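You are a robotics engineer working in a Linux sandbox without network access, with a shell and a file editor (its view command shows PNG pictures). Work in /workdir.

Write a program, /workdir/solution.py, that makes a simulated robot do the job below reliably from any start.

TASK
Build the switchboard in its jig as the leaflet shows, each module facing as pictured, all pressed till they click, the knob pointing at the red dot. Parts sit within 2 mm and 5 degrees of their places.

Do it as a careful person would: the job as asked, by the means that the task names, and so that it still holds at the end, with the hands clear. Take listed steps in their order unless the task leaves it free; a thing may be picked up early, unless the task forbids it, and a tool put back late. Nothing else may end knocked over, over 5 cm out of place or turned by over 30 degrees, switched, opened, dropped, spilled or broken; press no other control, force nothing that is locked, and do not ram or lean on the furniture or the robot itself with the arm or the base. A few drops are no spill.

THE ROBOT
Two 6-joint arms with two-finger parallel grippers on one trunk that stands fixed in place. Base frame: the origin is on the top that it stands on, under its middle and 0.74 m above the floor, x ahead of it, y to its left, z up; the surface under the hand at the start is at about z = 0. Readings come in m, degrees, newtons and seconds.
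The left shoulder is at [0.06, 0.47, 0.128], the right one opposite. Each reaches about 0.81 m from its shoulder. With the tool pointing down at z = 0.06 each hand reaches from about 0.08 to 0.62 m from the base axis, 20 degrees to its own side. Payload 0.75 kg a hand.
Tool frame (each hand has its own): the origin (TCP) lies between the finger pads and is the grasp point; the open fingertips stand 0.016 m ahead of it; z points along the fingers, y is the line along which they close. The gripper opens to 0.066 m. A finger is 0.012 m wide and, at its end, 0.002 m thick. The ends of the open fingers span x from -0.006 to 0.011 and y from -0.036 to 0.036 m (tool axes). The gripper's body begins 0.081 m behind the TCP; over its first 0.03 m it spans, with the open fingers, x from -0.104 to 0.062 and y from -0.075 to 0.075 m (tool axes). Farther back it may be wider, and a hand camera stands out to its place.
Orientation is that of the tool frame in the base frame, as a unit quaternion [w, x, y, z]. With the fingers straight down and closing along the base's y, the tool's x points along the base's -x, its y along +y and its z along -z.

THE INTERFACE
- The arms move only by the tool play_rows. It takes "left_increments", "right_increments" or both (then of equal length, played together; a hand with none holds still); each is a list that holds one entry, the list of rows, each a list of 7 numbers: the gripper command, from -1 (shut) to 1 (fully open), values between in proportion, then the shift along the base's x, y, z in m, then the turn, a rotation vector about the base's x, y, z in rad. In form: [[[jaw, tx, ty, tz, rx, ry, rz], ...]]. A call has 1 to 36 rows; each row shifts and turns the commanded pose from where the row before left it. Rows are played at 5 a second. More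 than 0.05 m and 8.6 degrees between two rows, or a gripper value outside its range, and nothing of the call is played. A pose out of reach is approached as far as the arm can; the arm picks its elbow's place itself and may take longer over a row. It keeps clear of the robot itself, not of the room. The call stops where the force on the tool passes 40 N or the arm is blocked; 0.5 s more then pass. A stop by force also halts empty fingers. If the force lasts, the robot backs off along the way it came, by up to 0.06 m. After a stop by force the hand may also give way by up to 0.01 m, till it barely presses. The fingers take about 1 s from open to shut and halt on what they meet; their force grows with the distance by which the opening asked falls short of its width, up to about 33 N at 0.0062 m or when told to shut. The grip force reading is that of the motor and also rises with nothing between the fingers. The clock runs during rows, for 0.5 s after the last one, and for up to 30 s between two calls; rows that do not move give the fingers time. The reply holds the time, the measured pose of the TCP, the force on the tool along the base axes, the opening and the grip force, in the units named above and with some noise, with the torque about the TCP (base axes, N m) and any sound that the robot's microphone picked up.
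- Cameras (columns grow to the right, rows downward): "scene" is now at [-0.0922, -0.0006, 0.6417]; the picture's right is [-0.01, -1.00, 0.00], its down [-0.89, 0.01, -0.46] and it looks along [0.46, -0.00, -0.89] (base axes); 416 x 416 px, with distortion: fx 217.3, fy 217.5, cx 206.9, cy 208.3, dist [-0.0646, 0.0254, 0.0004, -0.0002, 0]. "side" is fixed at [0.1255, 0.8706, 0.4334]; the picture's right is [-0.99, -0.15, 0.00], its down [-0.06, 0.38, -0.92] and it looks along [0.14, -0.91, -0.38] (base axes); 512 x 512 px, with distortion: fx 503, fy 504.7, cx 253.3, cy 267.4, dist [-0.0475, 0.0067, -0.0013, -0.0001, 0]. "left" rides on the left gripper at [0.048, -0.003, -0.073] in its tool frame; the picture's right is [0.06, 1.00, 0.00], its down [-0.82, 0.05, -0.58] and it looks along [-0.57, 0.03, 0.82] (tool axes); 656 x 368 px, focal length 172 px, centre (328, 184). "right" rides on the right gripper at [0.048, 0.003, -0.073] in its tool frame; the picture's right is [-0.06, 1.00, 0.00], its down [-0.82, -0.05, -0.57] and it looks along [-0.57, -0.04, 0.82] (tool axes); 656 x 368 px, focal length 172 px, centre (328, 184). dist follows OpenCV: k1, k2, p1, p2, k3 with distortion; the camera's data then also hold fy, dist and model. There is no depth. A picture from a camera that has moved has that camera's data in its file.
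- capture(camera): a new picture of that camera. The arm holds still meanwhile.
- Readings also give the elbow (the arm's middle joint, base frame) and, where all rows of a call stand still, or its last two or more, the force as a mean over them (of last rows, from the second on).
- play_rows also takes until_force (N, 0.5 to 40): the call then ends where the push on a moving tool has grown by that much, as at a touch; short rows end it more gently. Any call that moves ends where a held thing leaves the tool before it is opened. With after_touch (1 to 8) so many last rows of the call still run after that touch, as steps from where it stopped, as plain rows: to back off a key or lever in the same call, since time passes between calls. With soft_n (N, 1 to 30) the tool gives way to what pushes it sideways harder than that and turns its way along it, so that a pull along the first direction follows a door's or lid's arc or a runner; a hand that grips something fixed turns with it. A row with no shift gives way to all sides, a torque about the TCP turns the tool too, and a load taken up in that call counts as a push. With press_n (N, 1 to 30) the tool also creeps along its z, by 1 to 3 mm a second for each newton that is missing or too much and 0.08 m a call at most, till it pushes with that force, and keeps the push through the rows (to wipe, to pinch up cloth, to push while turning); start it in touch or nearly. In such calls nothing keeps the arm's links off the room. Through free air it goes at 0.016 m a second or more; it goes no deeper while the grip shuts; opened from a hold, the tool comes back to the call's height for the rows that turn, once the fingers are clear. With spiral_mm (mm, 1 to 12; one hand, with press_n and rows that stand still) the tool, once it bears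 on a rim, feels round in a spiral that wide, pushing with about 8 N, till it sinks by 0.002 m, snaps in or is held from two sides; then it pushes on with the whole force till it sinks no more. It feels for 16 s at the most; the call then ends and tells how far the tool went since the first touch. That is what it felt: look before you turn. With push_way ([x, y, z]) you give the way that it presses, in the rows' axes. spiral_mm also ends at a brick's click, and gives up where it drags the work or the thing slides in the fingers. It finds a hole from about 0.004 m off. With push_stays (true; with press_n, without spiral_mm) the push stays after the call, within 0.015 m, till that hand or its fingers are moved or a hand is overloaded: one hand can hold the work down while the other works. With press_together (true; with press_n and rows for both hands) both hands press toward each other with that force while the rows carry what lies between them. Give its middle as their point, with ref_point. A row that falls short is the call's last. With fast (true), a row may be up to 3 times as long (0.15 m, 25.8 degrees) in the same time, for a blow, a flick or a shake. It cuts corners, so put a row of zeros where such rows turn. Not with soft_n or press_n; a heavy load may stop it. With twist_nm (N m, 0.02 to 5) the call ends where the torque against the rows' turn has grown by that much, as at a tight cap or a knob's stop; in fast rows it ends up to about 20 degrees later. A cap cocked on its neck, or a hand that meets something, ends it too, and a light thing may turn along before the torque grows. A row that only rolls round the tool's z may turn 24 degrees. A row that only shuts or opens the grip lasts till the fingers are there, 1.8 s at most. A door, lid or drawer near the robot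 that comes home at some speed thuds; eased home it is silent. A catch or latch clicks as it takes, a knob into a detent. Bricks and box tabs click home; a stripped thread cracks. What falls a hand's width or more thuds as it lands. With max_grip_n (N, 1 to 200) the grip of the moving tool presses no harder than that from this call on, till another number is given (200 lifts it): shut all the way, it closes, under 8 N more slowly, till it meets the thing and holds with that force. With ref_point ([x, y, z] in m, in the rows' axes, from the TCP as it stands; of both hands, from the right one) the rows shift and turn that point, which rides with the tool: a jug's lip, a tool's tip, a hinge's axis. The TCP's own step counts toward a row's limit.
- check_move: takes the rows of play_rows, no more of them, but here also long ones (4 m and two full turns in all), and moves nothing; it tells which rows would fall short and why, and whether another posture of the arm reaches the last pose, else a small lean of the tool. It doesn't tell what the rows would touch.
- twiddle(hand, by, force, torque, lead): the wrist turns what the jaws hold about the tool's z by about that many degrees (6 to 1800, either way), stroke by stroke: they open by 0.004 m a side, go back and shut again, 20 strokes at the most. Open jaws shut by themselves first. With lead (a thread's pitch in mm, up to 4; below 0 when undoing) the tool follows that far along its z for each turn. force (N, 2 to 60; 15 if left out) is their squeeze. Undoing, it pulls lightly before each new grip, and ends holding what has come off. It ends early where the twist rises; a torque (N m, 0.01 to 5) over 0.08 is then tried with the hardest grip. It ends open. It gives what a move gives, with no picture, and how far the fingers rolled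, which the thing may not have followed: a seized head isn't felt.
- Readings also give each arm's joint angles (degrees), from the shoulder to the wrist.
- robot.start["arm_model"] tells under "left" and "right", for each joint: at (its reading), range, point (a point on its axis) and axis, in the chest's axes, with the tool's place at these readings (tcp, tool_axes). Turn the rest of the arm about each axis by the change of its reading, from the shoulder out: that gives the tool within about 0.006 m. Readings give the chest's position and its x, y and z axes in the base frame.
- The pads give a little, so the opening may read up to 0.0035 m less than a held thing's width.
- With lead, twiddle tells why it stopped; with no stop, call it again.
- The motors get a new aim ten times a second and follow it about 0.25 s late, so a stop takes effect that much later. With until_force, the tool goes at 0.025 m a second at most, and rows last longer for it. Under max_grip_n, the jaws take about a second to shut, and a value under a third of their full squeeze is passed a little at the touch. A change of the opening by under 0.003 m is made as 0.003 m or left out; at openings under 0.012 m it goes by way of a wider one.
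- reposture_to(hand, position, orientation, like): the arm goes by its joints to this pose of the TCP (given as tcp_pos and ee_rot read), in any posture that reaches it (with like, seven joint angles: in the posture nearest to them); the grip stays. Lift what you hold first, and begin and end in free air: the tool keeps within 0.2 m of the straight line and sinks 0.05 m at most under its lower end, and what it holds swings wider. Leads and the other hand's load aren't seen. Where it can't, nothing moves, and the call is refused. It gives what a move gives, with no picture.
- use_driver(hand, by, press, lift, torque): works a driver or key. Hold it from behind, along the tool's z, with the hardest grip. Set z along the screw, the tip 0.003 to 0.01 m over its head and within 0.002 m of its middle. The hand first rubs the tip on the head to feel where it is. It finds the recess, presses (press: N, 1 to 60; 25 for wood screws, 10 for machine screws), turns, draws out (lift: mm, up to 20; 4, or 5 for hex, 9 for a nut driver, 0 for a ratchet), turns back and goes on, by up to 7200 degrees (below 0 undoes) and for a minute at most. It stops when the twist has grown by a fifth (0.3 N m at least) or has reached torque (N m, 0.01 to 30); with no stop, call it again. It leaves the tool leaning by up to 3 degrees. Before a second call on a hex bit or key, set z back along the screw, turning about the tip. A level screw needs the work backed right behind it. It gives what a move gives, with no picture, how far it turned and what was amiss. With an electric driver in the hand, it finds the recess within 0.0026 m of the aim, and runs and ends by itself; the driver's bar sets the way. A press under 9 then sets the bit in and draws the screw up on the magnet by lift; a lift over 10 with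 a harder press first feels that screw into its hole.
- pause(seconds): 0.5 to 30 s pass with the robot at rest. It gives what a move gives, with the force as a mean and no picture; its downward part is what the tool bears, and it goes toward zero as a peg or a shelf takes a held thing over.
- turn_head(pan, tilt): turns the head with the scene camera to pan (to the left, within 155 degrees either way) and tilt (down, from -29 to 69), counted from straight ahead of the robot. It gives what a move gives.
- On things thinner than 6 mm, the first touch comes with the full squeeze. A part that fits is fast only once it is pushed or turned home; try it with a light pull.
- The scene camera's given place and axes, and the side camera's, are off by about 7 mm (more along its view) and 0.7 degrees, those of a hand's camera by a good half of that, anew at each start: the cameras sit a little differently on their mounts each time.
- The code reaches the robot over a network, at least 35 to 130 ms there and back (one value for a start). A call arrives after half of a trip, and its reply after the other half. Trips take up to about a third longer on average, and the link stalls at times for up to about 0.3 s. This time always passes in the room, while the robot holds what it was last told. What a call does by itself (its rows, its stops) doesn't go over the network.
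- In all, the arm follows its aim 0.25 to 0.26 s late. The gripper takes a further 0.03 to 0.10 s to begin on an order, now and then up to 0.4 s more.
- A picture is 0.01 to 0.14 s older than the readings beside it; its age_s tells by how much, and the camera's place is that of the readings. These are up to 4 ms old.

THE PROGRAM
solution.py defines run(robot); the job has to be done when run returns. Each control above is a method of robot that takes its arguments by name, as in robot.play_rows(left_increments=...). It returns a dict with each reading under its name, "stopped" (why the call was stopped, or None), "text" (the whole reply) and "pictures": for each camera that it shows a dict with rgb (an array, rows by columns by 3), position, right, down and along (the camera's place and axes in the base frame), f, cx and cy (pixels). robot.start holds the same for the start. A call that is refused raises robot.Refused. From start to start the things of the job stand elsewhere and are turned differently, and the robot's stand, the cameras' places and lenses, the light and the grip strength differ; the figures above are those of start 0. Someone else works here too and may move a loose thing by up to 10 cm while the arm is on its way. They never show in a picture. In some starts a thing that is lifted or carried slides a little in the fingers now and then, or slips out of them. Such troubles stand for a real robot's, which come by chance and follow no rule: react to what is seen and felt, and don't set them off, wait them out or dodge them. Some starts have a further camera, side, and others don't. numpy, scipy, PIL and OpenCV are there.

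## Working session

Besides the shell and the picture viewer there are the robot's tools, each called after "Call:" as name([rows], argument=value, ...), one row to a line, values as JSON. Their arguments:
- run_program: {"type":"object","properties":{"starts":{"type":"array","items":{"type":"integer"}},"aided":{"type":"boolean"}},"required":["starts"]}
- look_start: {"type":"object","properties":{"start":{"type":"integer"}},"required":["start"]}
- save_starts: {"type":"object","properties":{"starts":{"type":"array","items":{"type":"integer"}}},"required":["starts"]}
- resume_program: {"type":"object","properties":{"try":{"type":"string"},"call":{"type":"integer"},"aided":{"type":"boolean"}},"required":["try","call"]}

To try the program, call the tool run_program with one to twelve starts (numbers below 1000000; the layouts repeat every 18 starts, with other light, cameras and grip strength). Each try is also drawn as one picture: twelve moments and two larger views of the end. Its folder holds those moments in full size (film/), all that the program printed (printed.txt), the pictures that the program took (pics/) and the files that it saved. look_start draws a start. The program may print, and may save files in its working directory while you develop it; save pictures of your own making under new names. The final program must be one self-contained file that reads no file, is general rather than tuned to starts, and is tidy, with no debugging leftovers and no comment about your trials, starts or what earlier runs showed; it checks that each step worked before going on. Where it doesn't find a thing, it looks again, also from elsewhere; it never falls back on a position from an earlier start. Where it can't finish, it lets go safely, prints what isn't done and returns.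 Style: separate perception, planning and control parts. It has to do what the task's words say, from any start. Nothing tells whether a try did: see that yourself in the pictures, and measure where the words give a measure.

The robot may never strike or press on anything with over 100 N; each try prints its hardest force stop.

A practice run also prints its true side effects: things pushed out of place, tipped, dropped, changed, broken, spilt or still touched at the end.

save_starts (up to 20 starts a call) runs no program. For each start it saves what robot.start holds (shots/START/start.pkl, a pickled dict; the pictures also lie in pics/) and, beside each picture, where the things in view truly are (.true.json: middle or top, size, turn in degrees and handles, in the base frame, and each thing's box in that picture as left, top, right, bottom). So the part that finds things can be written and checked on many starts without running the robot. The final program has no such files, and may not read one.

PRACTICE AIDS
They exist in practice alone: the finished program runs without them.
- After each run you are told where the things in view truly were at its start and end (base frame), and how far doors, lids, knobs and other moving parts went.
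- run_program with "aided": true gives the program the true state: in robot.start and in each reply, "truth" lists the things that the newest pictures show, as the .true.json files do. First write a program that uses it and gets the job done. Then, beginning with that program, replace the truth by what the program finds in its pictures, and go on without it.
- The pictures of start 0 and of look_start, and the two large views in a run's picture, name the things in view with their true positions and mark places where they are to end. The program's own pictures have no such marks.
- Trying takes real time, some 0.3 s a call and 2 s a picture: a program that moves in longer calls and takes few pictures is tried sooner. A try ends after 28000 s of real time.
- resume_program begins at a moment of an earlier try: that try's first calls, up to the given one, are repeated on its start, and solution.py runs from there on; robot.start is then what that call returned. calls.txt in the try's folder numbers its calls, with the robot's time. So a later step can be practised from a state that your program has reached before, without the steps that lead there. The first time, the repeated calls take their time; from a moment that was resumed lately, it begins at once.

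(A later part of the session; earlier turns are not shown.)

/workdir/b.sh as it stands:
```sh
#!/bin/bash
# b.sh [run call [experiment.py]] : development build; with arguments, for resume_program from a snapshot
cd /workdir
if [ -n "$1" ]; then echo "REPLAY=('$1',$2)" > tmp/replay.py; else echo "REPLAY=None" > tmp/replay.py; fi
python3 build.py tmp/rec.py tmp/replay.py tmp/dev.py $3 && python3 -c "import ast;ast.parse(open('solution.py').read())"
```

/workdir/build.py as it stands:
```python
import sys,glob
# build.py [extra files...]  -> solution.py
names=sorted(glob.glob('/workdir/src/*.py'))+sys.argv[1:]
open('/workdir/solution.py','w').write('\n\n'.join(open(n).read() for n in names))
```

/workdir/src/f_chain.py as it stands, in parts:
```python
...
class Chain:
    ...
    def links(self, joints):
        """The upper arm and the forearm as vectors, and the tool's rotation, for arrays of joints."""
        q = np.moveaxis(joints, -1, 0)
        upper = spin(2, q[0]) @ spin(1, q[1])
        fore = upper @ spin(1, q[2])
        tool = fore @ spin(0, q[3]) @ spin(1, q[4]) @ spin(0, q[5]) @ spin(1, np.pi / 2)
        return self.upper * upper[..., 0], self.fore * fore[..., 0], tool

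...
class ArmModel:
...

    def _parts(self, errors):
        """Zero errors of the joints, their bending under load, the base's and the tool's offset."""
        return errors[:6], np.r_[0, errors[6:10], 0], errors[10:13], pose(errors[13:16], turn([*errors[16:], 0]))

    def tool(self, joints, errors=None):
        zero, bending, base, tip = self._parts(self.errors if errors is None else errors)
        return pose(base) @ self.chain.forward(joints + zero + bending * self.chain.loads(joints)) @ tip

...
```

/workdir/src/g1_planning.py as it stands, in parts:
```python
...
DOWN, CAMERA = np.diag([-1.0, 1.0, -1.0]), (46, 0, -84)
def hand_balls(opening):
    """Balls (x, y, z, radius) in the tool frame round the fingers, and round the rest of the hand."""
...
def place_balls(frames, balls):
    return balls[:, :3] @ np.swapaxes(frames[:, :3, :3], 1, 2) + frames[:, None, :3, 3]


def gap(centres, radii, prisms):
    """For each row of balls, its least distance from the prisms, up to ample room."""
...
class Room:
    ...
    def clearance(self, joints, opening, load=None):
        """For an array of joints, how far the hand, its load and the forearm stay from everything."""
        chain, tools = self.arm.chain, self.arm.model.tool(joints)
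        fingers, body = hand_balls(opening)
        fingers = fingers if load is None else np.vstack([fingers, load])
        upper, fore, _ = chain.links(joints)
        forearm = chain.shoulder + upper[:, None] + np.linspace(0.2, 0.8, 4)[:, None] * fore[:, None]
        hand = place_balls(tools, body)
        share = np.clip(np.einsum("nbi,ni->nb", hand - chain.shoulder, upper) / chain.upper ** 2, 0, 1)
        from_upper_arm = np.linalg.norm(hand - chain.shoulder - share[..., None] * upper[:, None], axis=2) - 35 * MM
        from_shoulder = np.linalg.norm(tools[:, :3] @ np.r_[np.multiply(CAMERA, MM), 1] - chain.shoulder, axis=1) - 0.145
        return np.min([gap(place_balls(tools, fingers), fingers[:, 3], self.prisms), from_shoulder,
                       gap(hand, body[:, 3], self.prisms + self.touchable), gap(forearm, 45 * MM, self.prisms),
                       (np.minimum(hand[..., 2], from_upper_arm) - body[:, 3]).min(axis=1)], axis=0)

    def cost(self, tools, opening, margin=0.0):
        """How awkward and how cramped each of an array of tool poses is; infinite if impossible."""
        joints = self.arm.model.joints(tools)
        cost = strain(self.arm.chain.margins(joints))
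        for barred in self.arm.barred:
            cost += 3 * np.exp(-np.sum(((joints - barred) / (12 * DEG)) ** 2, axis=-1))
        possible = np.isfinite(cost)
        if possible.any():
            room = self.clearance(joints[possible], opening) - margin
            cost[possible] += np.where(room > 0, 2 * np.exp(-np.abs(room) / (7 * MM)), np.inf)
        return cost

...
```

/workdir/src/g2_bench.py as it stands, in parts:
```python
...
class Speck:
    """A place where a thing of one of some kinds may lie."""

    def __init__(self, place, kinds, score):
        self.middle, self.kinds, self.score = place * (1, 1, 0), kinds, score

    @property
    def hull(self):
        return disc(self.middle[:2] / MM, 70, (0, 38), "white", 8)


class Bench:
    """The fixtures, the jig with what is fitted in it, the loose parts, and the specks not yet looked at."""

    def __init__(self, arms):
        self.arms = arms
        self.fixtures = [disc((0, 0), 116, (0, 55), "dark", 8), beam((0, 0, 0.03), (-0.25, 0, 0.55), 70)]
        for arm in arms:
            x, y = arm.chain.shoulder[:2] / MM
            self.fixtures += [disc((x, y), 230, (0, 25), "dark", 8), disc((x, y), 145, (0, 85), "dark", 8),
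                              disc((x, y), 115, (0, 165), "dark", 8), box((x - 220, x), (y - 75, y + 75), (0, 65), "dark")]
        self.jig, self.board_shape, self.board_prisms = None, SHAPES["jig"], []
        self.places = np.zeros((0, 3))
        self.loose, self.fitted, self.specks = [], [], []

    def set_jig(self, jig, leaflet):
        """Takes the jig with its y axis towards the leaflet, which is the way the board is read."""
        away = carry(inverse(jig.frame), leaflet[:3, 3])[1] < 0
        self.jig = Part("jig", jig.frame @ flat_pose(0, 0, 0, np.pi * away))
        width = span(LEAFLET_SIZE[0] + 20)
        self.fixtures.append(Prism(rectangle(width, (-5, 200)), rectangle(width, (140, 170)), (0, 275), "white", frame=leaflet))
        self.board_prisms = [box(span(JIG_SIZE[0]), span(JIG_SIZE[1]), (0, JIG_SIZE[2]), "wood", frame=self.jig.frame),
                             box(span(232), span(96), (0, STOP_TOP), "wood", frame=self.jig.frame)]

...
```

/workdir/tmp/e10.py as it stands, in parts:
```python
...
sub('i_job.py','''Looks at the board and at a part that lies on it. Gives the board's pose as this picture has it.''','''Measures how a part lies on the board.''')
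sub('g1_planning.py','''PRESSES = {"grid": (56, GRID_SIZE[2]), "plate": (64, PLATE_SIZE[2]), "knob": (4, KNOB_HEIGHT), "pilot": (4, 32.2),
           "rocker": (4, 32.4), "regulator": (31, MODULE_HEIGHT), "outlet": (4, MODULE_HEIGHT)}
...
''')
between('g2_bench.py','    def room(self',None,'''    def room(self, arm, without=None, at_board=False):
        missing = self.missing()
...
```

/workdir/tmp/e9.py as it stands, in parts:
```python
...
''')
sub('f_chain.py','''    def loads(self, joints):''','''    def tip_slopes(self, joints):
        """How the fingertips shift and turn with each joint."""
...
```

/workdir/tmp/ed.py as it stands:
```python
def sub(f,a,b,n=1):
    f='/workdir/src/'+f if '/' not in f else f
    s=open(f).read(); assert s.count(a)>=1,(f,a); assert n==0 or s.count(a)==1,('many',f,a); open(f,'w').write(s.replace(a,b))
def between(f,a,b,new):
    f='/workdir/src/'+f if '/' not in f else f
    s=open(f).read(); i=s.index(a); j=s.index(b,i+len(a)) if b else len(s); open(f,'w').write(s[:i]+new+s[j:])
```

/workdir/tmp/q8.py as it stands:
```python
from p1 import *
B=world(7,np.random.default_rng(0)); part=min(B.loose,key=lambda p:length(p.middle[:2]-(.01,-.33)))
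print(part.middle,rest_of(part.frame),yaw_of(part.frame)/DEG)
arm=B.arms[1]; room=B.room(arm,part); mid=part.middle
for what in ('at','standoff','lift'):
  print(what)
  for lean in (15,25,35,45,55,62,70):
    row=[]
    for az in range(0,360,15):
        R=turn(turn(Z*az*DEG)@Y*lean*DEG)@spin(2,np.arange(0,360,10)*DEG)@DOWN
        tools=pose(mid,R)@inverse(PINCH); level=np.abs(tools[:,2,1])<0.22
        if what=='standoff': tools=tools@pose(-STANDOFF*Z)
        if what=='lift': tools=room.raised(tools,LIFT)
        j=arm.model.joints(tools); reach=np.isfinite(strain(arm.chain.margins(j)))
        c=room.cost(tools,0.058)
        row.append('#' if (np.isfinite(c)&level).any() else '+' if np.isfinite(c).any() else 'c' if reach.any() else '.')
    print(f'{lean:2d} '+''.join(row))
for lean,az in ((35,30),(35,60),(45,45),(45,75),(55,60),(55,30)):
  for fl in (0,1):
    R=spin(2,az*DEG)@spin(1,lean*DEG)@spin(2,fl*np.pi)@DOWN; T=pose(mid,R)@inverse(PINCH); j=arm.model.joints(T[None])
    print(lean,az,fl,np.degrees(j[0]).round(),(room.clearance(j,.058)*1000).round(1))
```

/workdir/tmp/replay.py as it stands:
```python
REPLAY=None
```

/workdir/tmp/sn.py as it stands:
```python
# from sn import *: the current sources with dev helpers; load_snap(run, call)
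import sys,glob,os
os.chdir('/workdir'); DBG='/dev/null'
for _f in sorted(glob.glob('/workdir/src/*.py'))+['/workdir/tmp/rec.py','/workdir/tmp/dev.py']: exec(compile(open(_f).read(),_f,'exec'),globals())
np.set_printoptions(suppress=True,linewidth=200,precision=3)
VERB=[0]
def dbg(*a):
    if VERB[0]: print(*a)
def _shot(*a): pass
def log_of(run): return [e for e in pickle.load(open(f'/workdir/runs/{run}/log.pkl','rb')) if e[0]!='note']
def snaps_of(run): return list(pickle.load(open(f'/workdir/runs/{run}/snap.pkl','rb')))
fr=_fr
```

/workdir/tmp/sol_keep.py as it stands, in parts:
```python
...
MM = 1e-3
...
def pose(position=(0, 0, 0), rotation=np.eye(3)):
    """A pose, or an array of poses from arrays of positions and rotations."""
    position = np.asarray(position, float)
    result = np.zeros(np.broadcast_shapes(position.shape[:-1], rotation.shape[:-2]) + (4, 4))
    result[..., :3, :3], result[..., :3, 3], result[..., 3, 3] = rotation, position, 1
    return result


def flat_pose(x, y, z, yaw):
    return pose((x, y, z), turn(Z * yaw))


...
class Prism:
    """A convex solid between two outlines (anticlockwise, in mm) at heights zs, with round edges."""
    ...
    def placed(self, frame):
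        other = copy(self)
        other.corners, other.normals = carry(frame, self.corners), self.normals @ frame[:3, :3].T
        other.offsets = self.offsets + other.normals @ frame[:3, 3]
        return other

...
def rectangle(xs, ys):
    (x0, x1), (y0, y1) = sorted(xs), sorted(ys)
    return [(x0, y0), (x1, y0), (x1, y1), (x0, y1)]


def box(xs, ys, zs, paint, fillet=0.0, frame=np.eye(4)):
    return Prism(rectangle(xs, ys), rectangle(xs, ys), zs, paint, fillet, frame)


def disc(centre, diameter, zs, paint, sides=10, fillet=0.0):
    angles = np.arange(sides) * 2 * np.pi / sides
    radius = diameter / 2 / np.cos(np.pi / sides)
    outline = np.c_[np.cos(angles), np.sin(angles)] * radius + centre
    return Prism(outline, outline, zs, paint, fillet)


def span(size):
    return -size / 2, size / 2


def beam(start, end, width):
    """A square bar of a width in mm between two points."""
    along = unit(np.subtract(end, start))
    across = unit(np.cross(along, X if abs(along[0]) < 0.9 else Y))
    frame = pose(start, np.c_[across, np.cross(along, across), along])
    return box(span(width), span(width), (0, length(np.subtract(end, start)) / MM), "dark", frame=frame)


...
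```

View /workdir/tmp/a.png

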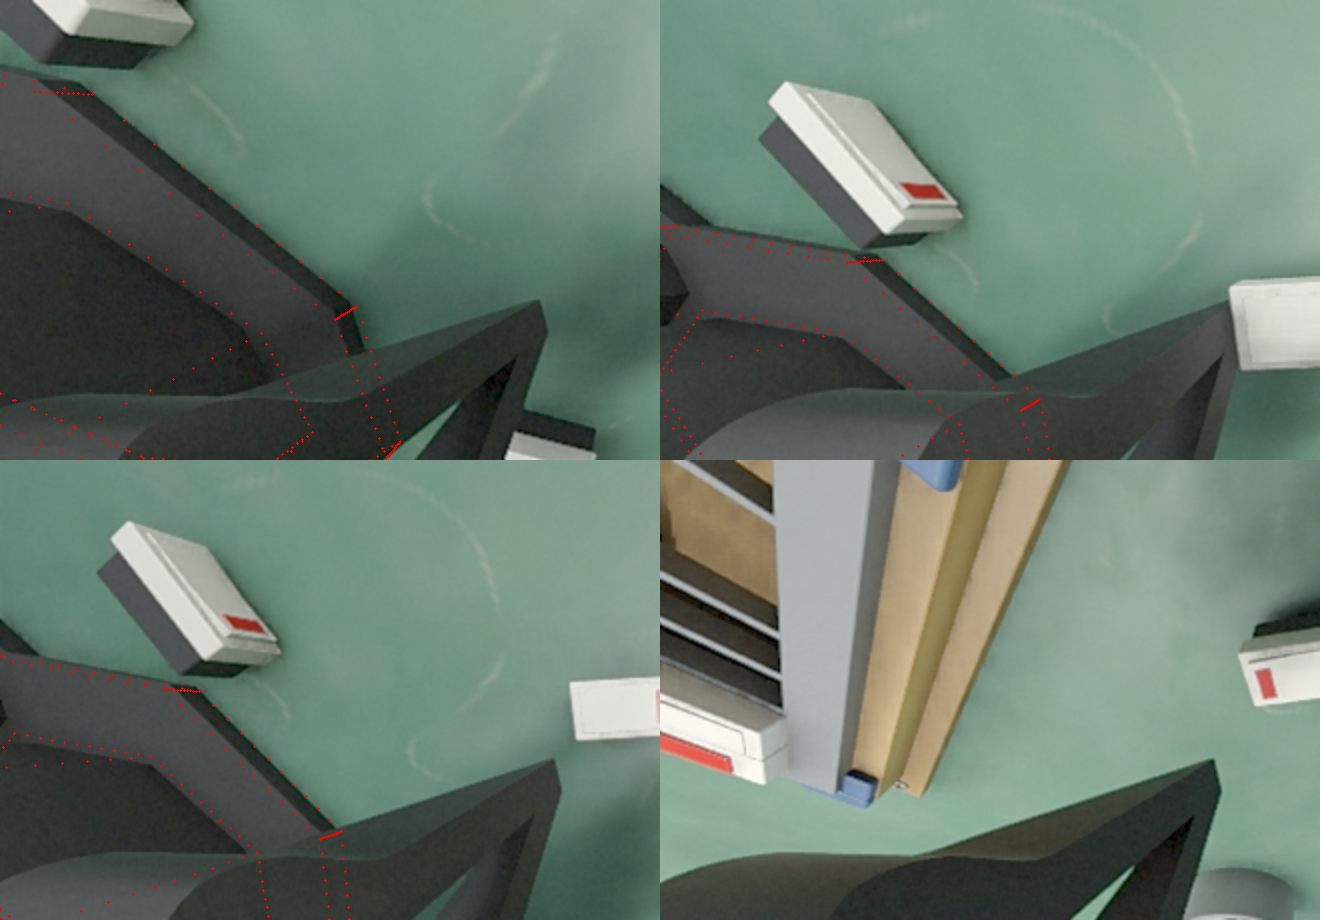

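```bash
cd /workdir/tmp && cat > e1.py <<'E'
from ed import *
sub('f_chain.py','''    def _parts(self, errors):''','''    @property
    def shoulder(self):
        return self.chain.shoulder + self._parts(self.errors)[2]

    def _parts(self, errors):''')
between('g2_bench.py','''    def __init__(self, arms):''','''        self.jig, self.board_shape''','''    POST = [disc((0, 0), 116, (0, 55), "dark", 8), beam((0, 0, 0.03), (-0.25, 0, 0.55), 70)]
    ARM_BASE = [disc((0, 0), width, (0, height), "dark", 8).placed(flat_pose(0, 0, 0, np.pi / 8))
                for width, height in ((210, 10), (145, 85), (115, 165))] + [box((-220, 0), span(150), (0, 65), "dark")]

    def __init__(self, arms):
        self.arms, self.leaflet = arms, []
''')
sub('g2_bench.py','''    def set_jig(''','''    @property
    def fixtures(self):
        """The leaflet, and the robot's own post and bases where the arms have found them to be."""
        offset = np.mean([arm.model.shoulder - arm.chain.shoulder for arm in self.arms], axis=0) * (1, 1, 0)
        return (self.leaflet + [prism.placed(pose(offset)) for prism in self.POST]
                + [prism.placed(pose(arm.model.shoulder * (1, 1, 0))) for arm in self.arms for prism in self.ARM_BASE])

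    def set_jig(''')
sub('g2_bench.py','''        self.fixtures.append(Prism(rectangle(width, (-5, 200)), rectangle(width, (140, 170)), (0, 275), "white", frame=leaflet))''','''        self.leaflet = [Prism(rectangle(width, (-5, 200)), rectangle(width, (140, 170)), (0, 275), "white", frame=leaflet)]''')
between('g1_planning.py','''        chain, tools = self.arm.chain, self.arm.model.tool(joints)
''','''    def cost(''','''        tools, shoulder = self.arm.model.tool(joints), self.arm.model.shoulder
        fingers, body = hand_balls(opening)
        fingers = fingers if load is None else np.vstack([fingers, load])
        upper, fore, _ = self.arm.chain.links(joints)
        forearm = shoulder + upper[:, None] + np.linspace(0.2, 0.8, 4)[:, None] * fore[:, None]
        hand = place_balls(tools, body)
        share = np.clip(np.einsum("nbi,ni->nb", hand - shoulder, upper) / self.arm.chain.upper ** 2, 0, 1)
        from_upper_arm = np.linalg.norm(hand - shoulder - share[..., None] * upper[:, None], axis=2) - 35 * MM
        from_shoulder = np.linalg.norm(tools[:, :3] @ np.r_[np.multiply(CAMERA, MM), 1] - shoulder, axis=1) - 0.145
        return np.min([gap(place_balls(tools, fingers), fingers[:, 3], self.prisms), from_shoulder,
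                       gap(hand, body[:, 3], self.prisms + self.touchable), gap(forearm, 45 * MM, self.prisms),
                       (np.minimum(hand[..., 2], from_upper_arm) - body[:, 3]).min(axis=1)], axis=0)

''')
E
python3 e1.py; python3 q8.py | tail -13; (python3 p1.py 0 7 16 > o1.txt 2>&1 &  python3 p1.py 2 7 7 > o2.txt 2>&1; wait; cat o1.txt o2.txt)
```

```text
70 +###..................cc
35 30 0 [ 73. -82. 137.  26.  65.  26.] [ 8.9]
35 30 1 [  74.  -84.  137.   26.   65. -153.] [ 8.9]
35 60 0 [ 86. -76. 129.  16.  70.  16.] [ 18.9]
35 60 1 [  87.  -78.  130.   16.   70. -163.] [ 19.]
45 45 0 [ 76. -70. 129.  22.  74.  16.] [ 2.2]
45 45 1 [  76.  -72.  129.   23.   74. -163.] [ 13.6]
45 75 0 [ 91. -66. 122.  12.  79.   9.] [ 2.2]
45 75 1 [  91.  -68.  123.   12.   79. -170.] [ 25.8]
55 60 0 [ 82. -60. 121.  18.  83.  11.] [-23.5]
55 60 1 [  82.  -62.  121.   18.   83. -169.] [ 7.7]
55 30 0 [ 65. -65. 130.  29.  76.  14.] [-23.5]
55 30 1 [  65.  -66.  131.   29.   77. -165.] [ 7.7]
7 jig [ 0.3  -0.08] cal [7, 7] looks 9: | gri l0(10,6) r15(19,11) S15 | pil r3(12,18) r32(8,28) r0(11,26) S0 | roc r3(16,15) r5(17,18) r39(27,32) r0(9,8) S0 | roc r39(15,25) r0(28,19) S0 | roc ROUGH r35(16,7) r21(28,11) r47(19,22) r0(8,15) S0 | reg r0(10,10) S0 | out r0(13,16) S0 | pla l20(22,16) r0(15,9) S0 | kno r0(15,29) S0 39s
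16 jig [ 0.26  0.02] cal [7, 7] looks 9: | gri l15(13,9) S15 | pil r21(14,17) r47(19,33) l0(15,8) S0 | roc r25(15,21) l0(15,26) S0 | roc r3(12,16) r47(10,36) l0(15,30) S0 | roc r31(11,8) r15(15,24) S15 | reg r0(11,27) S0 | out r0(8,8) S0 | pla l0(14,28) S0 | kno r0(21,14) S0 21s
7 jig [ 0.3  -0.08] cal [7, 7] looks 9: | gri l0(12,45) r15(27,29) S15 | pil r3(12,12) r32(27,28) r0(11,26) S0 | roc r21(35,26) r5(9,15) l32(16,28) r0(15,8) S0 | roc r39(15,25) r0(9,10) S0 | roc r35(16,8) r47(15,22) r0(27,14) S0 | reg r0(10,23) S0 | out r0(27,8) S0 | pla l20(20,16) r0(15,9) S0 | kno r0(14,24) S0 34s
7 jig [ 0.3  -0.08] cal [7, 7] looks 9: | gri l0(12,45) r15(27,29) S15 | pil r3(12,12) r32(27,28) r0(11,26) S0 | roc r21(35,26) r5(9,15) l32(16,28) r0(15,8) S0 | roc r39(15,25) r0(9,10) S0 | roc r35(16,8) r47(15,22) r0(27,14) S0 | reg r0(10,23) S0 | out r0(27,8) S0 | pla l20(20,16) r0(15,9) S0 | kno r0(14,24) S0 35s
```

```bash
cd /workdir && cat tmp/rec.py | head -50; ./b.sh; rm -rf tmp/src027; cp -r src tmp/src027
```

```text
import pickle, time
MAX_CALLS, MAX_WALL = 900, 3000
class Recorder:
    def __init__(s, robot, replay=None, upto=0):
        s.robot = robot; s.Refused = robot.Refused; s.t0 = time.time(); s.old = []; s.fresh = 0
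        if replay:
            L = [e for e in pickle.load(open(f'/workdir/runs/{replay}/log.pkl', 'rb')) if e[0] != 'note']
            s.start = s.unpack(L[0][2]); s.old = L[1:upto + 1]
        else: s.start = robot.start
        s.log = [('start', {}, s.pack(s.start), 0)]
    def pack(s, r):
        r = dict(r)
        if r.get('pictures'):
            r['pictures'] = {k: {**p, 'rgb': cv2.imencode('.png', np.asarray(p['rgb']))[1].tobytes()} for k, p in r['pictures'].items()}
        return r
    def unpack(s, r):
        r = dict(r)
        if r.get('pictures'): r['pictures'] = {k: {**p, 'rgb': cv2.imdecode(np.frombuffer(p['rgb'], np.uint8), 1)} for k, p in r['pictures'].items()}
        return r
    def note(s, *a): s.log.append(('note', {}, a, time.time() - s.t0))
    def __getattr__(s, name):
        def call(**kw):
            if s.old:
                e = s.old.pop(0); assert e[0] == name, ('replay differs', len(s.log), e[0], name); s.log.append(e)
                if isinstance(e[2], str): raise s.Refused(e[2])
                return s.unpack(e[2])
            s.fresh += 1
            if s.fresh > MAX_CALLS or time.time() - s.t0 > MAX_WALL: raise SystemExit('dev limit')
            try:
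                r = getattr(s.robot, name)(**kw)
            except s.Refused as e:
                s.log.append((name, kw, str(e), time.time() - s.t0)); raise
            s.log.append((name, kw, s.pack(r), time.time() - s.t0)); return r
        return call
    def save(s): pickle.dump(s.log, open('log.pkl', 'wb'))
```

Call:
run_program(starts=[20,23,24,25,26,32,33,34,19,21,36,27])

```text
start 20: the program ran to its end; ended at 683 s after 428 calls; force stops 0; side effects: none; picture: runs/027_start20/film.png
truly, at the start (base frame, m): module grid middle [0.069, 0.174, 0.005], turned 154.0 degrees; pilot light middle [0.268, -0.388, 0.011], turned -140.0 degrees; rocker switch middle [0.083, -0.11, 0.011], turned 6.0 degrees; rocker switch middle [0.191, -0.29, 0.011], turned -50.0 degrees; rocker switch middle [0.294, -0.226, 0.011], turned 91.0 degrees; fan regulator middle [0.363, -0.273, 0.019], turned -118.0 degrees; outlet module middle [0.212, -0.143, 0.015], turned -109.0 degrees; regulator knob middle [0.357, 0.072, 0.007], turned 76.0 degrees; face plate middle [0.416, 0.39, 0.005], turned -73.0 degrees; switchboard leaflet middle [0.524, 0.012, 0.133], turned -89.0 degrees
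truly, at the end (base frame, m): module grid middle [0.238, 0.07, 0.035], turned -90.0 degrees; pilot light middle [0.238, 0.15, 0.038], turned -90.0 degrees; rocker switch middle [0.238, 0.127, 0.039], turned -90.0 degrees; rocker switch middle [0.238, 0.081, 0.039], turned -90.0 degrees; rocker switch middle [0.238, 0.104, 0.039], turned -90.0 degrees; fan regulator middle [0.238, 0.047, 0.041], turned -90.0 degrees; outlet module middle [0.238, 0.001, 0.037], turned -90.0 degrees; regulator knob middle [0.238, 0.047, 0.059], turned -91.0 degrees; face plate middle [0.238, 0.07, 0.045], turned -90.0 degrees

start 23: the program ran to its end; ended at 680 s after 430 calls; force stops 0; side effects: none; picture: runs/027_start23/film.png
truly, at the start (base frame, m): module grid middle [0.097, 0.235, 0.005], turned -168.0 degrees; pilot light middle [0.21, 0.078, 0.011], turned -172.0 degrees; rocker switch middle [0.168, -0.053, 0.011], turned -122.0 degrees; rocker switch middle [0.237, -0.376, 0.011], turned 10.0 degrees; rocker switch middle [0.233, -0.103, 0.011], turned -166.0 degrees; fan regulator middle [0.351, -0.291, 0.019], turned -108.0 degrees; outlet module middle [0.388, -0.127, 0.015], turned -83.0 degrees; regulator knob middle [0.316, -0.09, 0.007], turned -91.0 degrees; face plate middle [0.401, 0.225, 0.005], turned 98.0 degrees; switchboard leaflet middle [0.604, -0.003, 0.133], turned -98.0 degrees
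truly, at the end (base frame, m): module grid middle [0.288, 0.071, 0.035], turned -90.0 degrees; pilot light middle [0.288, 0.151, 0.038], turned -90.0 degrees; rocker switch middle [0.288, 0.128, 0.039], turned -90.0 degrees; rocker switch middle [0.288, 0.082, 0.039], turned -90.0 degrees; rocker switch middle [0.288, 0.105, 0.039], turned -90.0 degrees; fan regulator middle [0.288, 0.048, 0.041], turned -90.0 degrees; outlet module middle [0.288, 0.002, 0.037], turned -90.0 degrees; regulator knob middle [0.288, 0.048, 0.059], turned -90.0 degrees; face plate middle [0.288, 0.071, 0.045], turned -90.0 degrees

start 24: the program ran to its end; ended at 641 s after 403 calls; force stops 0; side effects: none; picture: runs/027_start24/film.png
truly, at the start (base frame, m): module grid middle [0.231, 0.401, 0.005], turned -132.0 degrees; pilot light middle [0.03, -0.123, 0.011], turned -174.0 degrees; rocker switch middle [0.129, -0.082, 0.011], turned 111.0 degrees; rocker switch middle [0.187, -0.176, 0.011], turned -10.0 degrees; rocker switch middle [0.289, -0.159, 0.011], turned 21.0 degrees; fan regulator middle [0.404, -0.062, 0.019], turned -171.0 degrees; outlet module middle [0.343, -0.274, 0.015], turned -165.0 degrees; regulator knob middle [0.39, -0.172, 0.007], turned 109.0 degrees; face plate middle [0.459, 0.342, 0.005], turned -6.0 degrees; switchboard leaflet middle [0.584, -0.003, 0.133], turned -99.0 degrees
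truly, at the end (base frame, m): module grid middle [0.288, 0.02, 0.035], turned -90.0 degrees; pilot light middle [0.288, 0.101, 0.038], turned 90.0 degrees; rocker switch middle [0.288, 0.055, 0.039], turned -90.0 degrees; rocker switch middle [0.288, 0.032, 0.039], turned -90.0 degrees; rocker switch middle [0.288, 0.078, 0.039], turned -90.0 degrees; fan regulator middle [0.288, -0.003, 0.041], turned -90.0 degrees; outlet module middle [0.288, -0.049, 0.037], turned -90.0 degrees; regulator knob middle [0.288, -0.003, 0.059], turned -90.0 degrees; face plate middle [0.288, 0.02, 0.045], turned -90.0 degrees
Mishap: the pilot is not where it was

start 25: the program ran to its end; ended at 1115 s after 651 calls; force stops 0; side effects: none; picture: runs/027_start25/film.png
truly, at the start (base frame, m): module grid middle [0.17, 0.204, 0.005], turned -129.0 degrees; pilot light middle [0.377, -0.432, 0.011], turned -154.0 degrees; rocker switch middle [0.174, -0.065, 0.011], turned 14.0 degrees; rocker switch middle [0.008, -0.333, 0.011], turned -99.0 degrees; rocker switch middle [0.2, -0.181, 0.011], turned 111.0 degrees; fan regulator middle [0.212, -0.355, 0.019], turned -54.0 degrees; outlet module middle [0.31, -0.34, 0.015], turned 9.0 degrees; regulator knob middle [0.378, -0.188, 0.007], turned 84.0 degrees; face plate middle [0.47, 0.24, 0.005], turned -54.0 degrees; switchboard leaflet middle [0.586, -0.166, 0.133], turned -93.0 degrees
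truly, at the end (base frame, m): module grid middle [0.288, -0.08, 0.035], turned -90.0 degrees; pilot light middle [0.288, 0.0, 0.038], turned 90.0 degrees; rocker switch middle [0.288, -0.023, 0.039], turned -90.0 degrees; rocker switch middle [0.288, -0.069, 0.039], turned -90.0 degrees; rocker switch middle [0.288, -0.046, 0.039], turned -90.0 degrees; fan regulator middle [0.288, -0.103, 0.041], turned -90.0 degrees; outlet module middle [0.288, -0.149, 0.037], turned -90.0 degrees; regulator knob middle [0.288, -0.103, 0.059], turned -90.0 degrees; face plate middle [0.288, -0.08, 0.045], turned -90.0 degrees; green spool middle [0.399, 0.79, 0.031], turned -180.0 degrees; switchboard leaflet middle [0.586, -0.166, 0.133], turned -93.0 degrees
Mishap: the right arm fell short
Mishap: the right arm fell short
Mishap: the knob is not where it was

start 26: the program ran to its end; ended at 617 s after 394 calls; force stops 0; side effects: none; picture: runs/027_start26/film.png
truly, at the start (base frame, m): module grid middle [0.094, 0.157, 0.005], turned 89.0 degrees; pilot light middle [0.127, -0.075, 0.011], turned -176.0 degrees; rocker switch middle [0.049, -0.137, 0.011], turned -25.0 degrees; rocker switch middle [0.269, -0.365, 0.011], turned 90.0 degrees; rocker switch middle [0.336, -0.21, 0.011], turned -113.0 degrees; fan regulator middle [0.422, -0.355, 0.019], turned 161.0 degrees; outlet module middle [0.183, -0.37, 0.015], turned 7.0 degrees; regulator knob middle [0.417, -0.279, 0.007], turned -131.0 degrees; face plate middle [0.371, 0.297, 0.005], turned 135.0 degrees; switchboard leaflet middle [0.558, -0.087, 0.133], turned -88.0 degrees
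truly, at the end (base frame, m): module grid middle [0.238, -0.08, 0.035], turned -90.0 degrees; pilot light middle [0.238, 0.001, 0.038], turned -90.0 degrees; rocker switch middle [0.238, -0.045, 0.039], turned -90.0 degrees; rocker switch middle [0.238, -0.068, 0.039], turned -90.0 degrees; rocker switch middle [0.238, -0.022, 0.039], turned -90.0 degrees; fan regulator middle [0.238, -0.103, 0.041], turned -90.0 degrees; outlet module middle [0.238, -0.149, 0.037], turned -90.0 degrees; regulator knob middle [0.238, -0.103, 0.059], turned -90.0 degrees; face plate middle [0.238, -0.08, 0.045], turned -90.0 degrees; green spool middle [0.349, 0.79, 0.031], turned -180.0 degrees; red spool middle [0.349, 0.84, 0.031], turned 180.0 degrees

start 32: the program ran to its end; ended at 697 s after 437 calls; force stops 0; side effects: none; picture: runs/027_start32/film.png
truly, at the start (base frame, m): module grid middle [0.39, -0.211, 0.005], turned -15.0 degrees; pilot light middle [0.216, 0.348, 0.011], turned 116.0 degrees; rocker switch middle [0.289, 0.133, 0.011], turned 56.0 degrees; rocker switch middle [0.259, 0.227, 0.011], turned 177.0 degrees; rocker switch middle [0.18, 0.146, 0.011], turned 171.0 degrees; fan regulator middle [-0.006, 0.157, 0.019], turned -142.0 degrees; outlet module middle [0.132, 0.223, 0.015], turned -81.0 degrees; regulator knob middle [0.046, 0.293, 0.007], turned -57.0 degrees; face plate middle [0.131, -0.273, 0.005], turned 163.0 degrees
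truly, at the end (base frame, m): module grid middle [0.161, -0.02, 0.035], turned 90.0 degrees; pilot light middle [0.161, -0.1, 0.038], turned 90.0 degrees; rocker switch middle [0.161, -0.054, 0.039], turned 90.0 degrees; rocker switch middle [0.161, -0.031, 0.039], turned 90.0 degrees; rocker switch middle [0.161, -0.077, 0.039], turned 90.0 degrees; fan regulator middle [0.162, 0.003, 0.041], turned 90.0 degrees; outlet module middle [0.162, 0.049, 0.037], turned 90.0 degrees; regulator knob middle [0.162, 0.003, 0.059], turned 91.0 degrees; face plate middle [0.161, -0.02, 0.045], turned 90.0 degrees
Mishap: the pilot is not where it was

start 33: the program ran to its end; ended at 626 s after 411 calls; force stops 0; side effects: none; picture: runs/027_start33/film.png
truly, at the start (base frame, m): module grid middle [0.145, 0.102, 0.005], turned 2.0 degrees; pilot light middle [0.494, -0.355, 0.011], turned -117.0 degrees; rocker switch middle [0.175, -0.085, 0.011], turned 23.0 degrees; rocker switch middle [0.201, -0.416, 0.011], turned -134.0 degrees; rocker switch middle [0.23, -0.219, 0.011], turned -152.0 degrees; fan regulator middle [0.474, -0.482, 0.019], turned -137.0 degrees; outlet module middle [0.351, -0.374, 0.015], turned 6.0 degrees; regulator knob middle [0.439, -0.19, 0.007], turned 167.0 degrees; face plate middle [0.247, 0.329, 0.005], turned 177.0 degrees; switchboard leaflet middle [0.667, -0.156, 0.133], turned -86.0 degrees
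truly, at the end (base frame, m): module grid middle [0.338, -0.08, 0.035], turned -90.0 degrees; pilot light middle [0.338, 0.0, 0.038], turned -90.0 degrees; rocker switch middle [0.338, -0.023, 0.039], turned -90.0 degrees; rocker switch middle [0.338, -0.069, 0.039], turned -90.0 degrees; rocker switch middle [0.338, -0.046, 0.039], turned -90.0 degrees; fan regulator middle [0.338, -0.103, 0.041], turned -90.0 degrees; outlet module middle [0.338, -0.149, 0.037], turned -90.0 degrees; regulator knob middle [0.338, -0.103, 0.059], turned -89.0 degrees; face plate middle [0.338, -0.08, 0.045], turned -90.0 degrees; green spool middle [0.449, 0.79, 0.031], turned -180.0 degrees

start 34: the program ran to its end; ended at 748 s after 510 calls; force stops 0; side effects: none; picture: runs/027_start34/film.png
truly, at the start (base frame, m): module grid middle [0.101, 0.167, 0.005], turned -76.0 degrees; pilot light middle [0.114, -0.153, 0.011], turned 12.0 degrees; rocker switch middle [0.142, -0.078, 0.011], turned 17.0 degrees; rocker switch middle [0.056, -0.304, 0.017], turned 104.0 degrees; rocker switch middle [0.214, -0.16, 0.011], turned -133.0 degrees; fan regulator middle [0.255, -0.292, 0.019], turned 90.0 degrees; outlet module middle [0.369, -0.166, 0.015], turned -122.0 degrees; regulator knob middle [0.371, -0.024, 0.007], turned -163.0 degrees; face plate middle [0.265, 0.311, 0.005], turned -96.0 degrees; switchboard leaflet middle [0.522, 0.152, 0.133], turned -86.0 degrees
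truly, at the end (base frame, m): module grid middle [0.238, 0.02, 0.035], turned -90.0 degrees; pilot light middle [0.238, 0.101, 0.038], turned -90.0 degrees; rocker switch middle [0.238, 0.032, 0.039], turned -90.0 degrees; rocker switch middle [0.238, 0.055, 0.039], turned -90.0 degrees; rocker switch middle [0.238, 0.078, 0.039], turned -90.0 degrees; fan regulator middle [0.238, -0.003, 0.041], turned -90.0 degrees; outlet module middle [0.238, -0.049, 0.037], turned -90.0 degrees; regulator knob middle [0.238, -0.003, 0.059], turned -90.0 degrees; face plate middle [0.238, 0.02, 0.045], turned -90.0 degrees; switchboard leaflet middle [0.522, 0.152, 0.133], turned -86.0 degrees
Mishap: the knob does not enter its seat

start 19: the program crashed; ended at 1227 s after 900 calls; force stops 0; side effects: board switch is still touched; picture: runs/027_start19/film.png
truly, at the start (base frame, m): module grid middle [0.196, 0.241, 0.005], turned 167.0 degrees; pilot light middle [0.445, -0.026, 0.011], turned -74.0 degrees; rocker switch middle [0.175, -0.074, 0.011], turned -167.0 degrees; rocker switch middle [0.185, -0.318, 0.011], turned -54.0 degrees; rocker switch middle [0.344, -0.168, 0.011], turned -36.0 degrees; fan regulator middle [0.272, -0.401, 0.019], turned 167.0 degrees; outlet module middle [0.329, -0.26, 0.015], turned -13.0 degrees; regulator knob middle [0.413, -0.182, 0.007], turned 56.0 degrees; face plate middle [0.437, 0.156, 0.005], turned 84.0 degrees; switchboard leaflet middle [0.62, 0.029, 0.133], turned -86.0 degrees
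truly, at the end (base frame, m): module grid middle [0.287, 0.021, 0.035], turned -90.0 degrees; pilot light middle [0.287, 0.101, 0.038], turned -90.0 degrees; rocker switch middle [0.287, 0.078, 0.039], turned -90.0 degrees; rocker switch middle [0.287, 0.032, 0.039], turned -90.0 degrees; rocker switch middle [0.287, 0.055, 0.039], turned -90.0 degrees; fan regulator middle [0.287, -0.002, 0.041], turned -90.0 degrees; outlet module middle [0.287, -0.048, 0.037], turned -90.0 degrees; regulator knob middle [0.413, -0.182, 0.007], turned 56.0 degrees; face plate middle [0.287, 0.021, 0.044], turned 90.0 degrees; switchboard leaflet middle [0.62, 0.029, 0.133], turned -86.0 degrees
Mishap: the plate does not click home
Mishap: the plate does not click home
Mishap: the plate does not click home
Mishap: the plate does not click home
dev limit

start 21: the program ran to its end; ended at 725 s after 449 calls; force stops 0; side effects: none; picture: runs/027_start21/film.png
truly, at the start (base frame, m): module grid middle [0.2, 0.296, 0.005], turned -65.0 degrees; pilot light middle [0.122, -0.296, 0.011], turned 3.0 degrees; rocker switch middle [0.366, -0.257, 0.011], turned -89.0 degrees; rocker switch middle [0.217, -0.415, 0.011], turned 94.0 degrees; rocker switch middle [0.211, -0.216, 0.011], turned -56.0 degrees; fan regulator middle [0.393, -0.529, 0.019], turned -63.0 degrees; outlet module middle [0.44, -0.306, 0.015], turned -18.0 degrees; regulator knob middle [0.43, -0.187, 0.007], turned 59.0 degrees; face plate middle [0.549, 0.263, 0.005], turned 4.0 degrees; switchboard leaflet middle [0.623, -0.145, 0.133], turned -95.0 degrees
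truly, at the end (base frame, m): module grid middle [0.338, -0.08, 0.035], turned -90.0 degrees; pilot light middle [0.337, 0.001, 0.038], turned 90.0 degrees; rocker switch middle [0.338, -0.022, 0.039], turned -90.0 degrees; rocker switch middle [0.338, -0.068, 0.039], turned -90.0 degrees; rocker switch middle [0.338, -0.045, 0.039], turned -90.0 degrees; fan regulator middle [0.338, -0.103, 0.041], turned -90.0 degrees; outlet module middle [0.338, -0.149, 0.037], turned -90.0 degrees; regulator knob middle [0.338, -0.103, 0.059], turned -90.0 degrees; face plate middle [0.338, -0.08, 0.045], turned -90.0 degrees; green spool middle [0.449, 0.79, 0.031], turned -180.0 degrees; locking rod middle [0.289, 0.895, 0.021], turned -180.0 degrees
Mishap: the left arm was stopped
Mishap: the right arm fell short
Mishap: the right arm fell short
Mishap: the right arm fell short
Mishap: the right arm fell short

start 36: the program ran to its end; ended at 877 s after 551 calls; force stops 0; side effects: none; picture: runs/027_start36/film.png
truly, at the start (base frame, m): module grid middle [0.228, 0.242, 0.005], turned 94.0 degrees; pilot light middle [0.222, -0.102, 0.011], turned -67.0 degrees; rocker switch middle [0.31, -0.195, 0.011], turned -166.0 degrees; rocker switch middle [0.371, -0.369, 0.011], turned -105.0 degrees; rocker switch middle [0.471, -0.176, 0.011], turned -147.0 degrees; fan regulator middle [0.13, -0.191, 0.019], turned 57.0 degrees; outlet module middle [0.192, -0.292, 0.015], turned 153.0 degrees; regulator knob middle [0.404, -0.284, 0.007], turned -153.0 degrees; face plate middle [0.48, 0.301, 0.005], turned -120.0 degrees; switchboard leaflet middle [0.633, -0.078, 0.133], turned -95.0 degrees
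truly, at the end (base frame, m): module grid middle [0.338, -0.03, 0.035], turned -90.0 degrees; pilot light middle [0.338, 0.05, 0.038], turned 90.0 degrees; rocker switch middle [0.338, 0.027, 0.039], turned -90.0 degrees; rocker switch middle [0.338, -0.019, 0.039], turned -90.0 degrees; rocker switch middle [0.338, 0.004, 0.039], turned -90.0 degrees; fan regulator middle [0.338, -0.053, 0.041], turned -90.0 degrees; outlet module middle [0.337, -0.099, 0.037], turned -90.0 degrees; regulator knob middle [0.338, -0.053, 0.059], turned -92.0 degrees; face plate middle [0.338, -0.03, 0.045], turned -90.0 degrees
Mishap: the board is not seen clearly
Mishap: the board is not seen clearly
Mishap: the board is not seen clearly
Mishap: the board is not seen clearly
Mishap: the board is not seen clearly
Mishap: the pilot is not where it was
Mishap: the left arm was stopped
Mishap: the knob is not held fit for seating

start 27: the program ran to its end; ended at 641 s after 408 calls; force stops 0; side effects: none; picture: runs/027_start27/film.png
truly, at the start (base frame, m): module grid middle [0.164, 0.186, 0.005], turned 77.0 degrees; pilot light middle [0.48, -0.114, 0.011], turned -93.0 degrees; rocker switch middle [0.224, -0.164, 0.011], turned 78.0 degrees; rocker switch middle [0.163, -0.299, 0.011], turned 64.0 degrees; rocker switch middle [0.34, -0.184, 0.011], turned 94.0 degrees; fan regulator middle [0.354, -0.287, 0.019], turned -69.0 degrees; outlet module middle [0.453, -0.288, 0.015], turned -87.0 degrees; regulator knob middle [0.407, -0.17, 0.007], turned 67.0 degrees; face plate middle [0.38, 0.411, 0.005], turned -107.0 degrees; switchboard leaflet middle [0.646, 0.035, 0.133], turned -93.0 degrees
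truly, at the end (base frame, m): module grid middle [0.337, 0.02, 0.035], turned -90.0 degrees; pilot light middle [0.337, 0.101, 0.038], turned -90.0 degrees; rocker switch middle [0.337, 0.055, 0.039], turned -90.0 degrees; rocker switch middle [0.337, 0.032, 0.039], turned -90.0 degrees; rocker switch middle [0.337, 0.078, 0.039], turned -90.0 degrees; fan regulator middle [0.338, -0.003, 0.041], turned -90.0 degrees; outlet module middle [0.338, -0.049, 0.037], turned -90.0 degrees; regulator knob middle [0.338, -0.003, 0.059], turned -90.0 degrees; face plate middle [0.337, 0.02, 0.045], turned 90.0 degrees
```

```bash
cd /workdir; grep -v "refit\|held \|step \|jaw\|examine\|recognise\|sight board\|specks" runs/027_start19/dbg.txt | cut -c1-150 | sed -n '12,125p'; python3 - <<'E'
import sys; sys.path.insert(0,'tmp')
from sn import *
for n,e in enumerate(log_of('027_start19')):
    if isinstance(e[2],dict) and e[2].get('heard'): print(n,e[2]['heard'])
E
```

```text
#23 45s   jig 0.94 [ 0.7 -2.6  2.2 -0.2 -1.2  0. ]
#25 47s   jig 0.94 [-2.6  1.3  3.5  0.   0.2 -0. ]
#27 51s   jig 0.98 [ 3.8  1.9  0.3 -0.8 -0.8 -0.2]
#29 55s   jig 0.99 [ 0.7  0.9  0.4  0.7 -0.4 -0.4]
#31 58s   jig 0.95 [ 0.6 -0.1 -0.2  0.2 -0.4 -0.1]
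#33 62s   jig 0.95 [ 0.1  0.9  0.2  0.3 -0.3 -0. ]
#47 84s PICK left grid (0.202,0.239,0.000) upright y167 lean 0 w26 
#56 99s SEAT left grid
#67 120s   pushed [-0.4 -0.  -0.8 -0.1 -0.1  0. ] [ 3.5 -8.   9. ] clicks 0 pops 0
#67 120s   let go (0.298,0.017,0.029) upright y-90 [ 3.5 -8.   9. ]
#70 123s    laid in board [-0.1 -0.6 29.6  0.4  0.4 -0.1]
#70 123s SECURED grid
#70 123s PICK left pilot (0.461,-0.045,0.009) left side y106 lean 33 w45 
#79 140s PUT left pilot (0.320,0.210,0.000) upright y-120
#87 156s   let go (0.320,0.208,-0.000) upright y-120 [ 0.6 -0.2  5.3]
#89 160s PICK left pilot (0.320,0.209,-0.001) upright y-120 lean 0 w45 
#97 174s SEAT left pilot
#110 194s   pushed [-0.3  0.3  0.2 -0.5 -0.1  0. ] [ 4.3 -5.3 15.3] clicks 1 pops 0
#110 194s   let go (0.298,0.097,0.022) upright y90 [ 4.3 -5.3 15.3]
#112 196s SECURED pilot
#112 196s PICK left rocker (0.169,-0.082,0.009) right side y-167 lean 25 w45 
#120 209s PUT left rocker (0.290,0.210,0.000) upright y60
#128 222s   let go (0.291,0.209,-0.001) upright y60 [-1.2  1.3  7.8]
#130 226s PICK left rocker (0.291,0.210,-0.001) upright y60 lean 0 w45 
#138 240s SEAT left rocker
#152 261s   pushed [ 0.2 -0.1 -0.4 -0.1 -0.2 -0.2] [ 2.3 -2.8 14.4] clicks 2 pops 0
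#152 261s   let go (0.299,0.074,0.021) upright y-90 [ 2.3 -2.8 14.4]
#154 264s SECURED rocker
#154 264s PICK right rocker (0.369,-0.182,0.009) right side y-36 lean 26 w45 
#163 280s PUT right rocker (0.410,0.000,0.000) upright y-60
#170 291s   let go (0.410,0.001,0.000) upright y-60 [3.8 0.9 3.8]
#172 294s PICK left rocker (0.409,0.001,0.000) upright y-60 lean 15 w45 
#181 310s SEAT left rocker
#203 341s   pushed [ 0.3  0.  -0.1 -0.2  0.  -0.1] [ 3.5 -2.1 18. ] clicks 3 pops 0
#203 341s   let go (0.299,0.051,0.022) upright y-90 [ 3.5 -2.1 18. ]
#205 343s SECURED rocker
#205 343s PICK right rocker (0.207,-0.336,0.010) right side y-53 lean 2 w45 
#214 362s PUT right rocker (0.401,-0.105,0.010) right side y120
#223 380s   let go (0.404,-0.103,0.008) right side y120 [-2.9 -2.6  6.2]
#225 383s PICK right rocker (0.404,-0.103,0.008) right side y120 lean 47 w45 
#233 398s PUT right rocker (0.410,-0.120,0.000) upright y-60
#241 412s   let go (0.411,-0.120,-0.001) upright y-60 [-0.6 -0.9  4.4]
#243 415s PICK right rocker (0.411,-0.120,-0.001) upright y-60 lean 15 w45 
#251 429s SEAT right rocker
#268 450s   pushed [-0.4  0.8 -0.4  0.4 -0.1 -0.2] [ 2.7  8.3 20.5] clicks 1 pops 0
#268 450s   let go (0.299,0.029,0.021) upright y-90 [ 2.7  8.3 20.5]
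#270 452s SECURED rocker
#270 452s PICK right regulator (0.284,-0.407,0.001) upright y168 lean 0 w45 
#278 464s SEAT right regulator
#292 485s   pushed [ 0.3  0.  -0.2  0.1 -0.  -0.1] [ 1.   4.6 20.1] clicks 2 pops 0
#292 485s   let go (0.299,-0.006,0.021) upright y-90 [ 1.   4.6 20.1]
#294 487s SECURED regulator
#294 487s PICK right outlet (0.341,-0.265,-0.000) upright y-12 lean 1 w45 
#302 498s SEAT right outlet
#316 519s   pushed [ 0.2  0.  -0.7  0.3 -0.2 -0.1] [ 4.1  7.7 20. ] clicks 3 pops 0
#316 519s   let go (0.299,-0.052,0.021) upright y-90 [ 4.1  7.7 20. ]
#318 521s SECURED outlet
#318 521s PICK left plate (0.448,0.152,0.000) upright y85 lean 0 w20 
#327 537s SEAT left plate
#344 563s   let go (0.299,0.016,0.048) upright y91 [ 1.7 -5.6  3.1]
#347 567s    laid in board [  0.6   0.2  39.8  -0.6  -2.2 179.9]
#347 567s  PRESS plate owed 1
#360 582s   pushed [-1.   0.4  0.1 -0.1  0.4  0.1] [ 0.8  2.1 29.4] clicks 3 pops 0
#361 583s  PRESS plate owed 1
#373 596s   pushed [-0.2  0.1  0.8 -0.3 -0.1  0.3] [ 4.2 -4.6 30.4] clicks 3 pops 0
#374 598s  PRESS pilot owed 1
#387 612s   pushed [-0.3  0.6  0.3 -0.2 -0.2 -0.4] [ 2.3 -5.5 34.9] clicks 3 pops 0
#388 613s  PRESS outlet owed 1
#400 631s   pushed [-1.1  1.  -1.6 -0.   0.2 -0.3] [ 1.9  5.5 29.4] clicks 3 pops 0
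#401 633s  PRESS rocker owed 1
#415 653s   pushed [-0.3  0.2  0.  -0.1 -0.1  0. ] [ 0.3 -1.6 29.7] clicks 3 pops 0
#416 654s  PRESS rocker owed 1
#428 667s   pushed [-0.  -0.2  0.1  0.  -0.1  0.1] [ 3.4 -5.6 29.7] clicks 3 pops 0
#429 669s  PRESS regulator owed 1
#441 682s   pushed [-0.3  0.5 -0.1 -0.1 -0.1  0.1] [ 2.9 -5.6 31.6] clicks 3 pops 0
#442 683s  PRESS rocker owed 1
#454 696s   pushed [-0.4 -0.   0.5 -0.1 -0.1  0. ] [ 3.6 -8.  29.6] clicks 3 pops 0
#456 698s    laid in board [  -0.1   -0.1   39.8   -0.1   -4.7 -179.8]
#456 698s !!! MISHAP <run_path>.Mishap: the plate does not click home ['_persist', '_fit', '_move', 'secure']
#456 698s  PRESS plate owed 1
#469 712s   pushed [-0.4  0.5  0.3 -0.2  0.1  0.1] [ 4.4 -4.7 37.6] clicks 3 pops 0
#470 714s  PRESS plate owed 1
#482 727s   pushed [-0.4  0.3 -0.1  0.   0.   0.3] [ 3.9 -2.9 29.4] clicks 3 pops 0
#483 728s  PRESS pilot owed 1
#496 743s   pushed [-0.1  0.5  0.1 -0.1 -0.  -0.1] [ 3.9 -2.3 31. ] clicks 3 pops 0
#497 744s  PRESS outlet owed 1
#511 764s   pushed [ 0.3 -0.1 -1.6  0.1 -0.2 -0. ] [ 3.3  5.8 33.8] clicks 3 pops 0
#512 766s  PRESS rocker owed 1
#525 785s   pushed [-0.5 -0.   0.2  0.1  0.  -0. ] [ 1.7 -1.6 32.9] clicks 3 pops 0
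#526 786s  PRESS rocker owed 1
#539 800s   pushed [ 0.6 -0.4 -0.  -0.2 -0.3 -0.2] [ 1.3 -2.2 32.1] clicks 3 pops 0
#540 802s  PRESS regulator owed 1
#553 816s   pushed [-0.7  0.5 -0.5 -0.   0.2  0. ] [ 2.7 -5.  34. ] clicks 3 pops 0
#554 817s  PRESS rocker owed 1
#567 831s   pushed [-0.  -0.2  0.3 -0.  -0.2 -0. ] [ 2.1 -2.2 33. ] clicks 3 pops 0
#569 833s    laid in board [ -0.5  -0.3  40.2  -0.2   6.9 179.7]
#569 833s !!! MISHAP <run_path>.Mishap: the plate does not click home ['_persist', '_fit', '_move', 'secure']
#570 834s  PRESS plate owed 1
#582 847s   pushed [-0.2  0.9  0.3 -0.4 -0.2  0.2] [ 6.2 -8.2 31.2] clicks 3 pops 0
#583 848s  PRESS plate owed 1
#597 863s   pushed [-0.4  0.7 -0.2 -0.2 -0.   0.2] [ 4.9 -9.  37.5] clicks 3 pops 0
#598 865s  PRESS pilot owed 1
#611 879s   pushed [-0.4 -0.   0.3 -0.3 -0.1 -0.1] [ 4.  -6.3 34.7] clicks 3 pops 0
#612 881s  PRESS outlet owed 1
#626 900s   pushed [-1.9 -0.3 -1.9 -0.2  0.3  0.1] [ 0.2  3.7 29.6] clicks 3 pops 0
#627 902s  PRESS rocker owed 1
#641 922s   pushed [-1.3  0.3 -0.1 -0.4 -0.2  0. ] [ 1.6 -4.6 32.8] clicks 3 pops 0
#642 923s  PRESS rocker owed 1
#656 938s   pushed [ 0.3 -0.2 -0.1 -0.2 -0.1 -0.1] [ 2.1 -4.3 33.7] clicks 3 pops 0
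#657 940s  PRESS regulator owed 1
#670 953s   pushed [-1.  -0.  -0.2 -0.2  0.4 -0.2] [ 3.8 -6.1 33.7] clicks 3 pops 0
#671 955s  PRESS rocker owed 1
#684 969s   pushed [-0.1  0.3  0.4 -0.3 -0.1 -0. ] [ 1.8 -5.1 31.1] clicks 3 pops 0
#686 970s    laid in board [ -0.8  -0.2  40.   -0.1   6.2 179.8]
110 snap
152 snap
203 snap
268 snap
292 snap
316 snap
```

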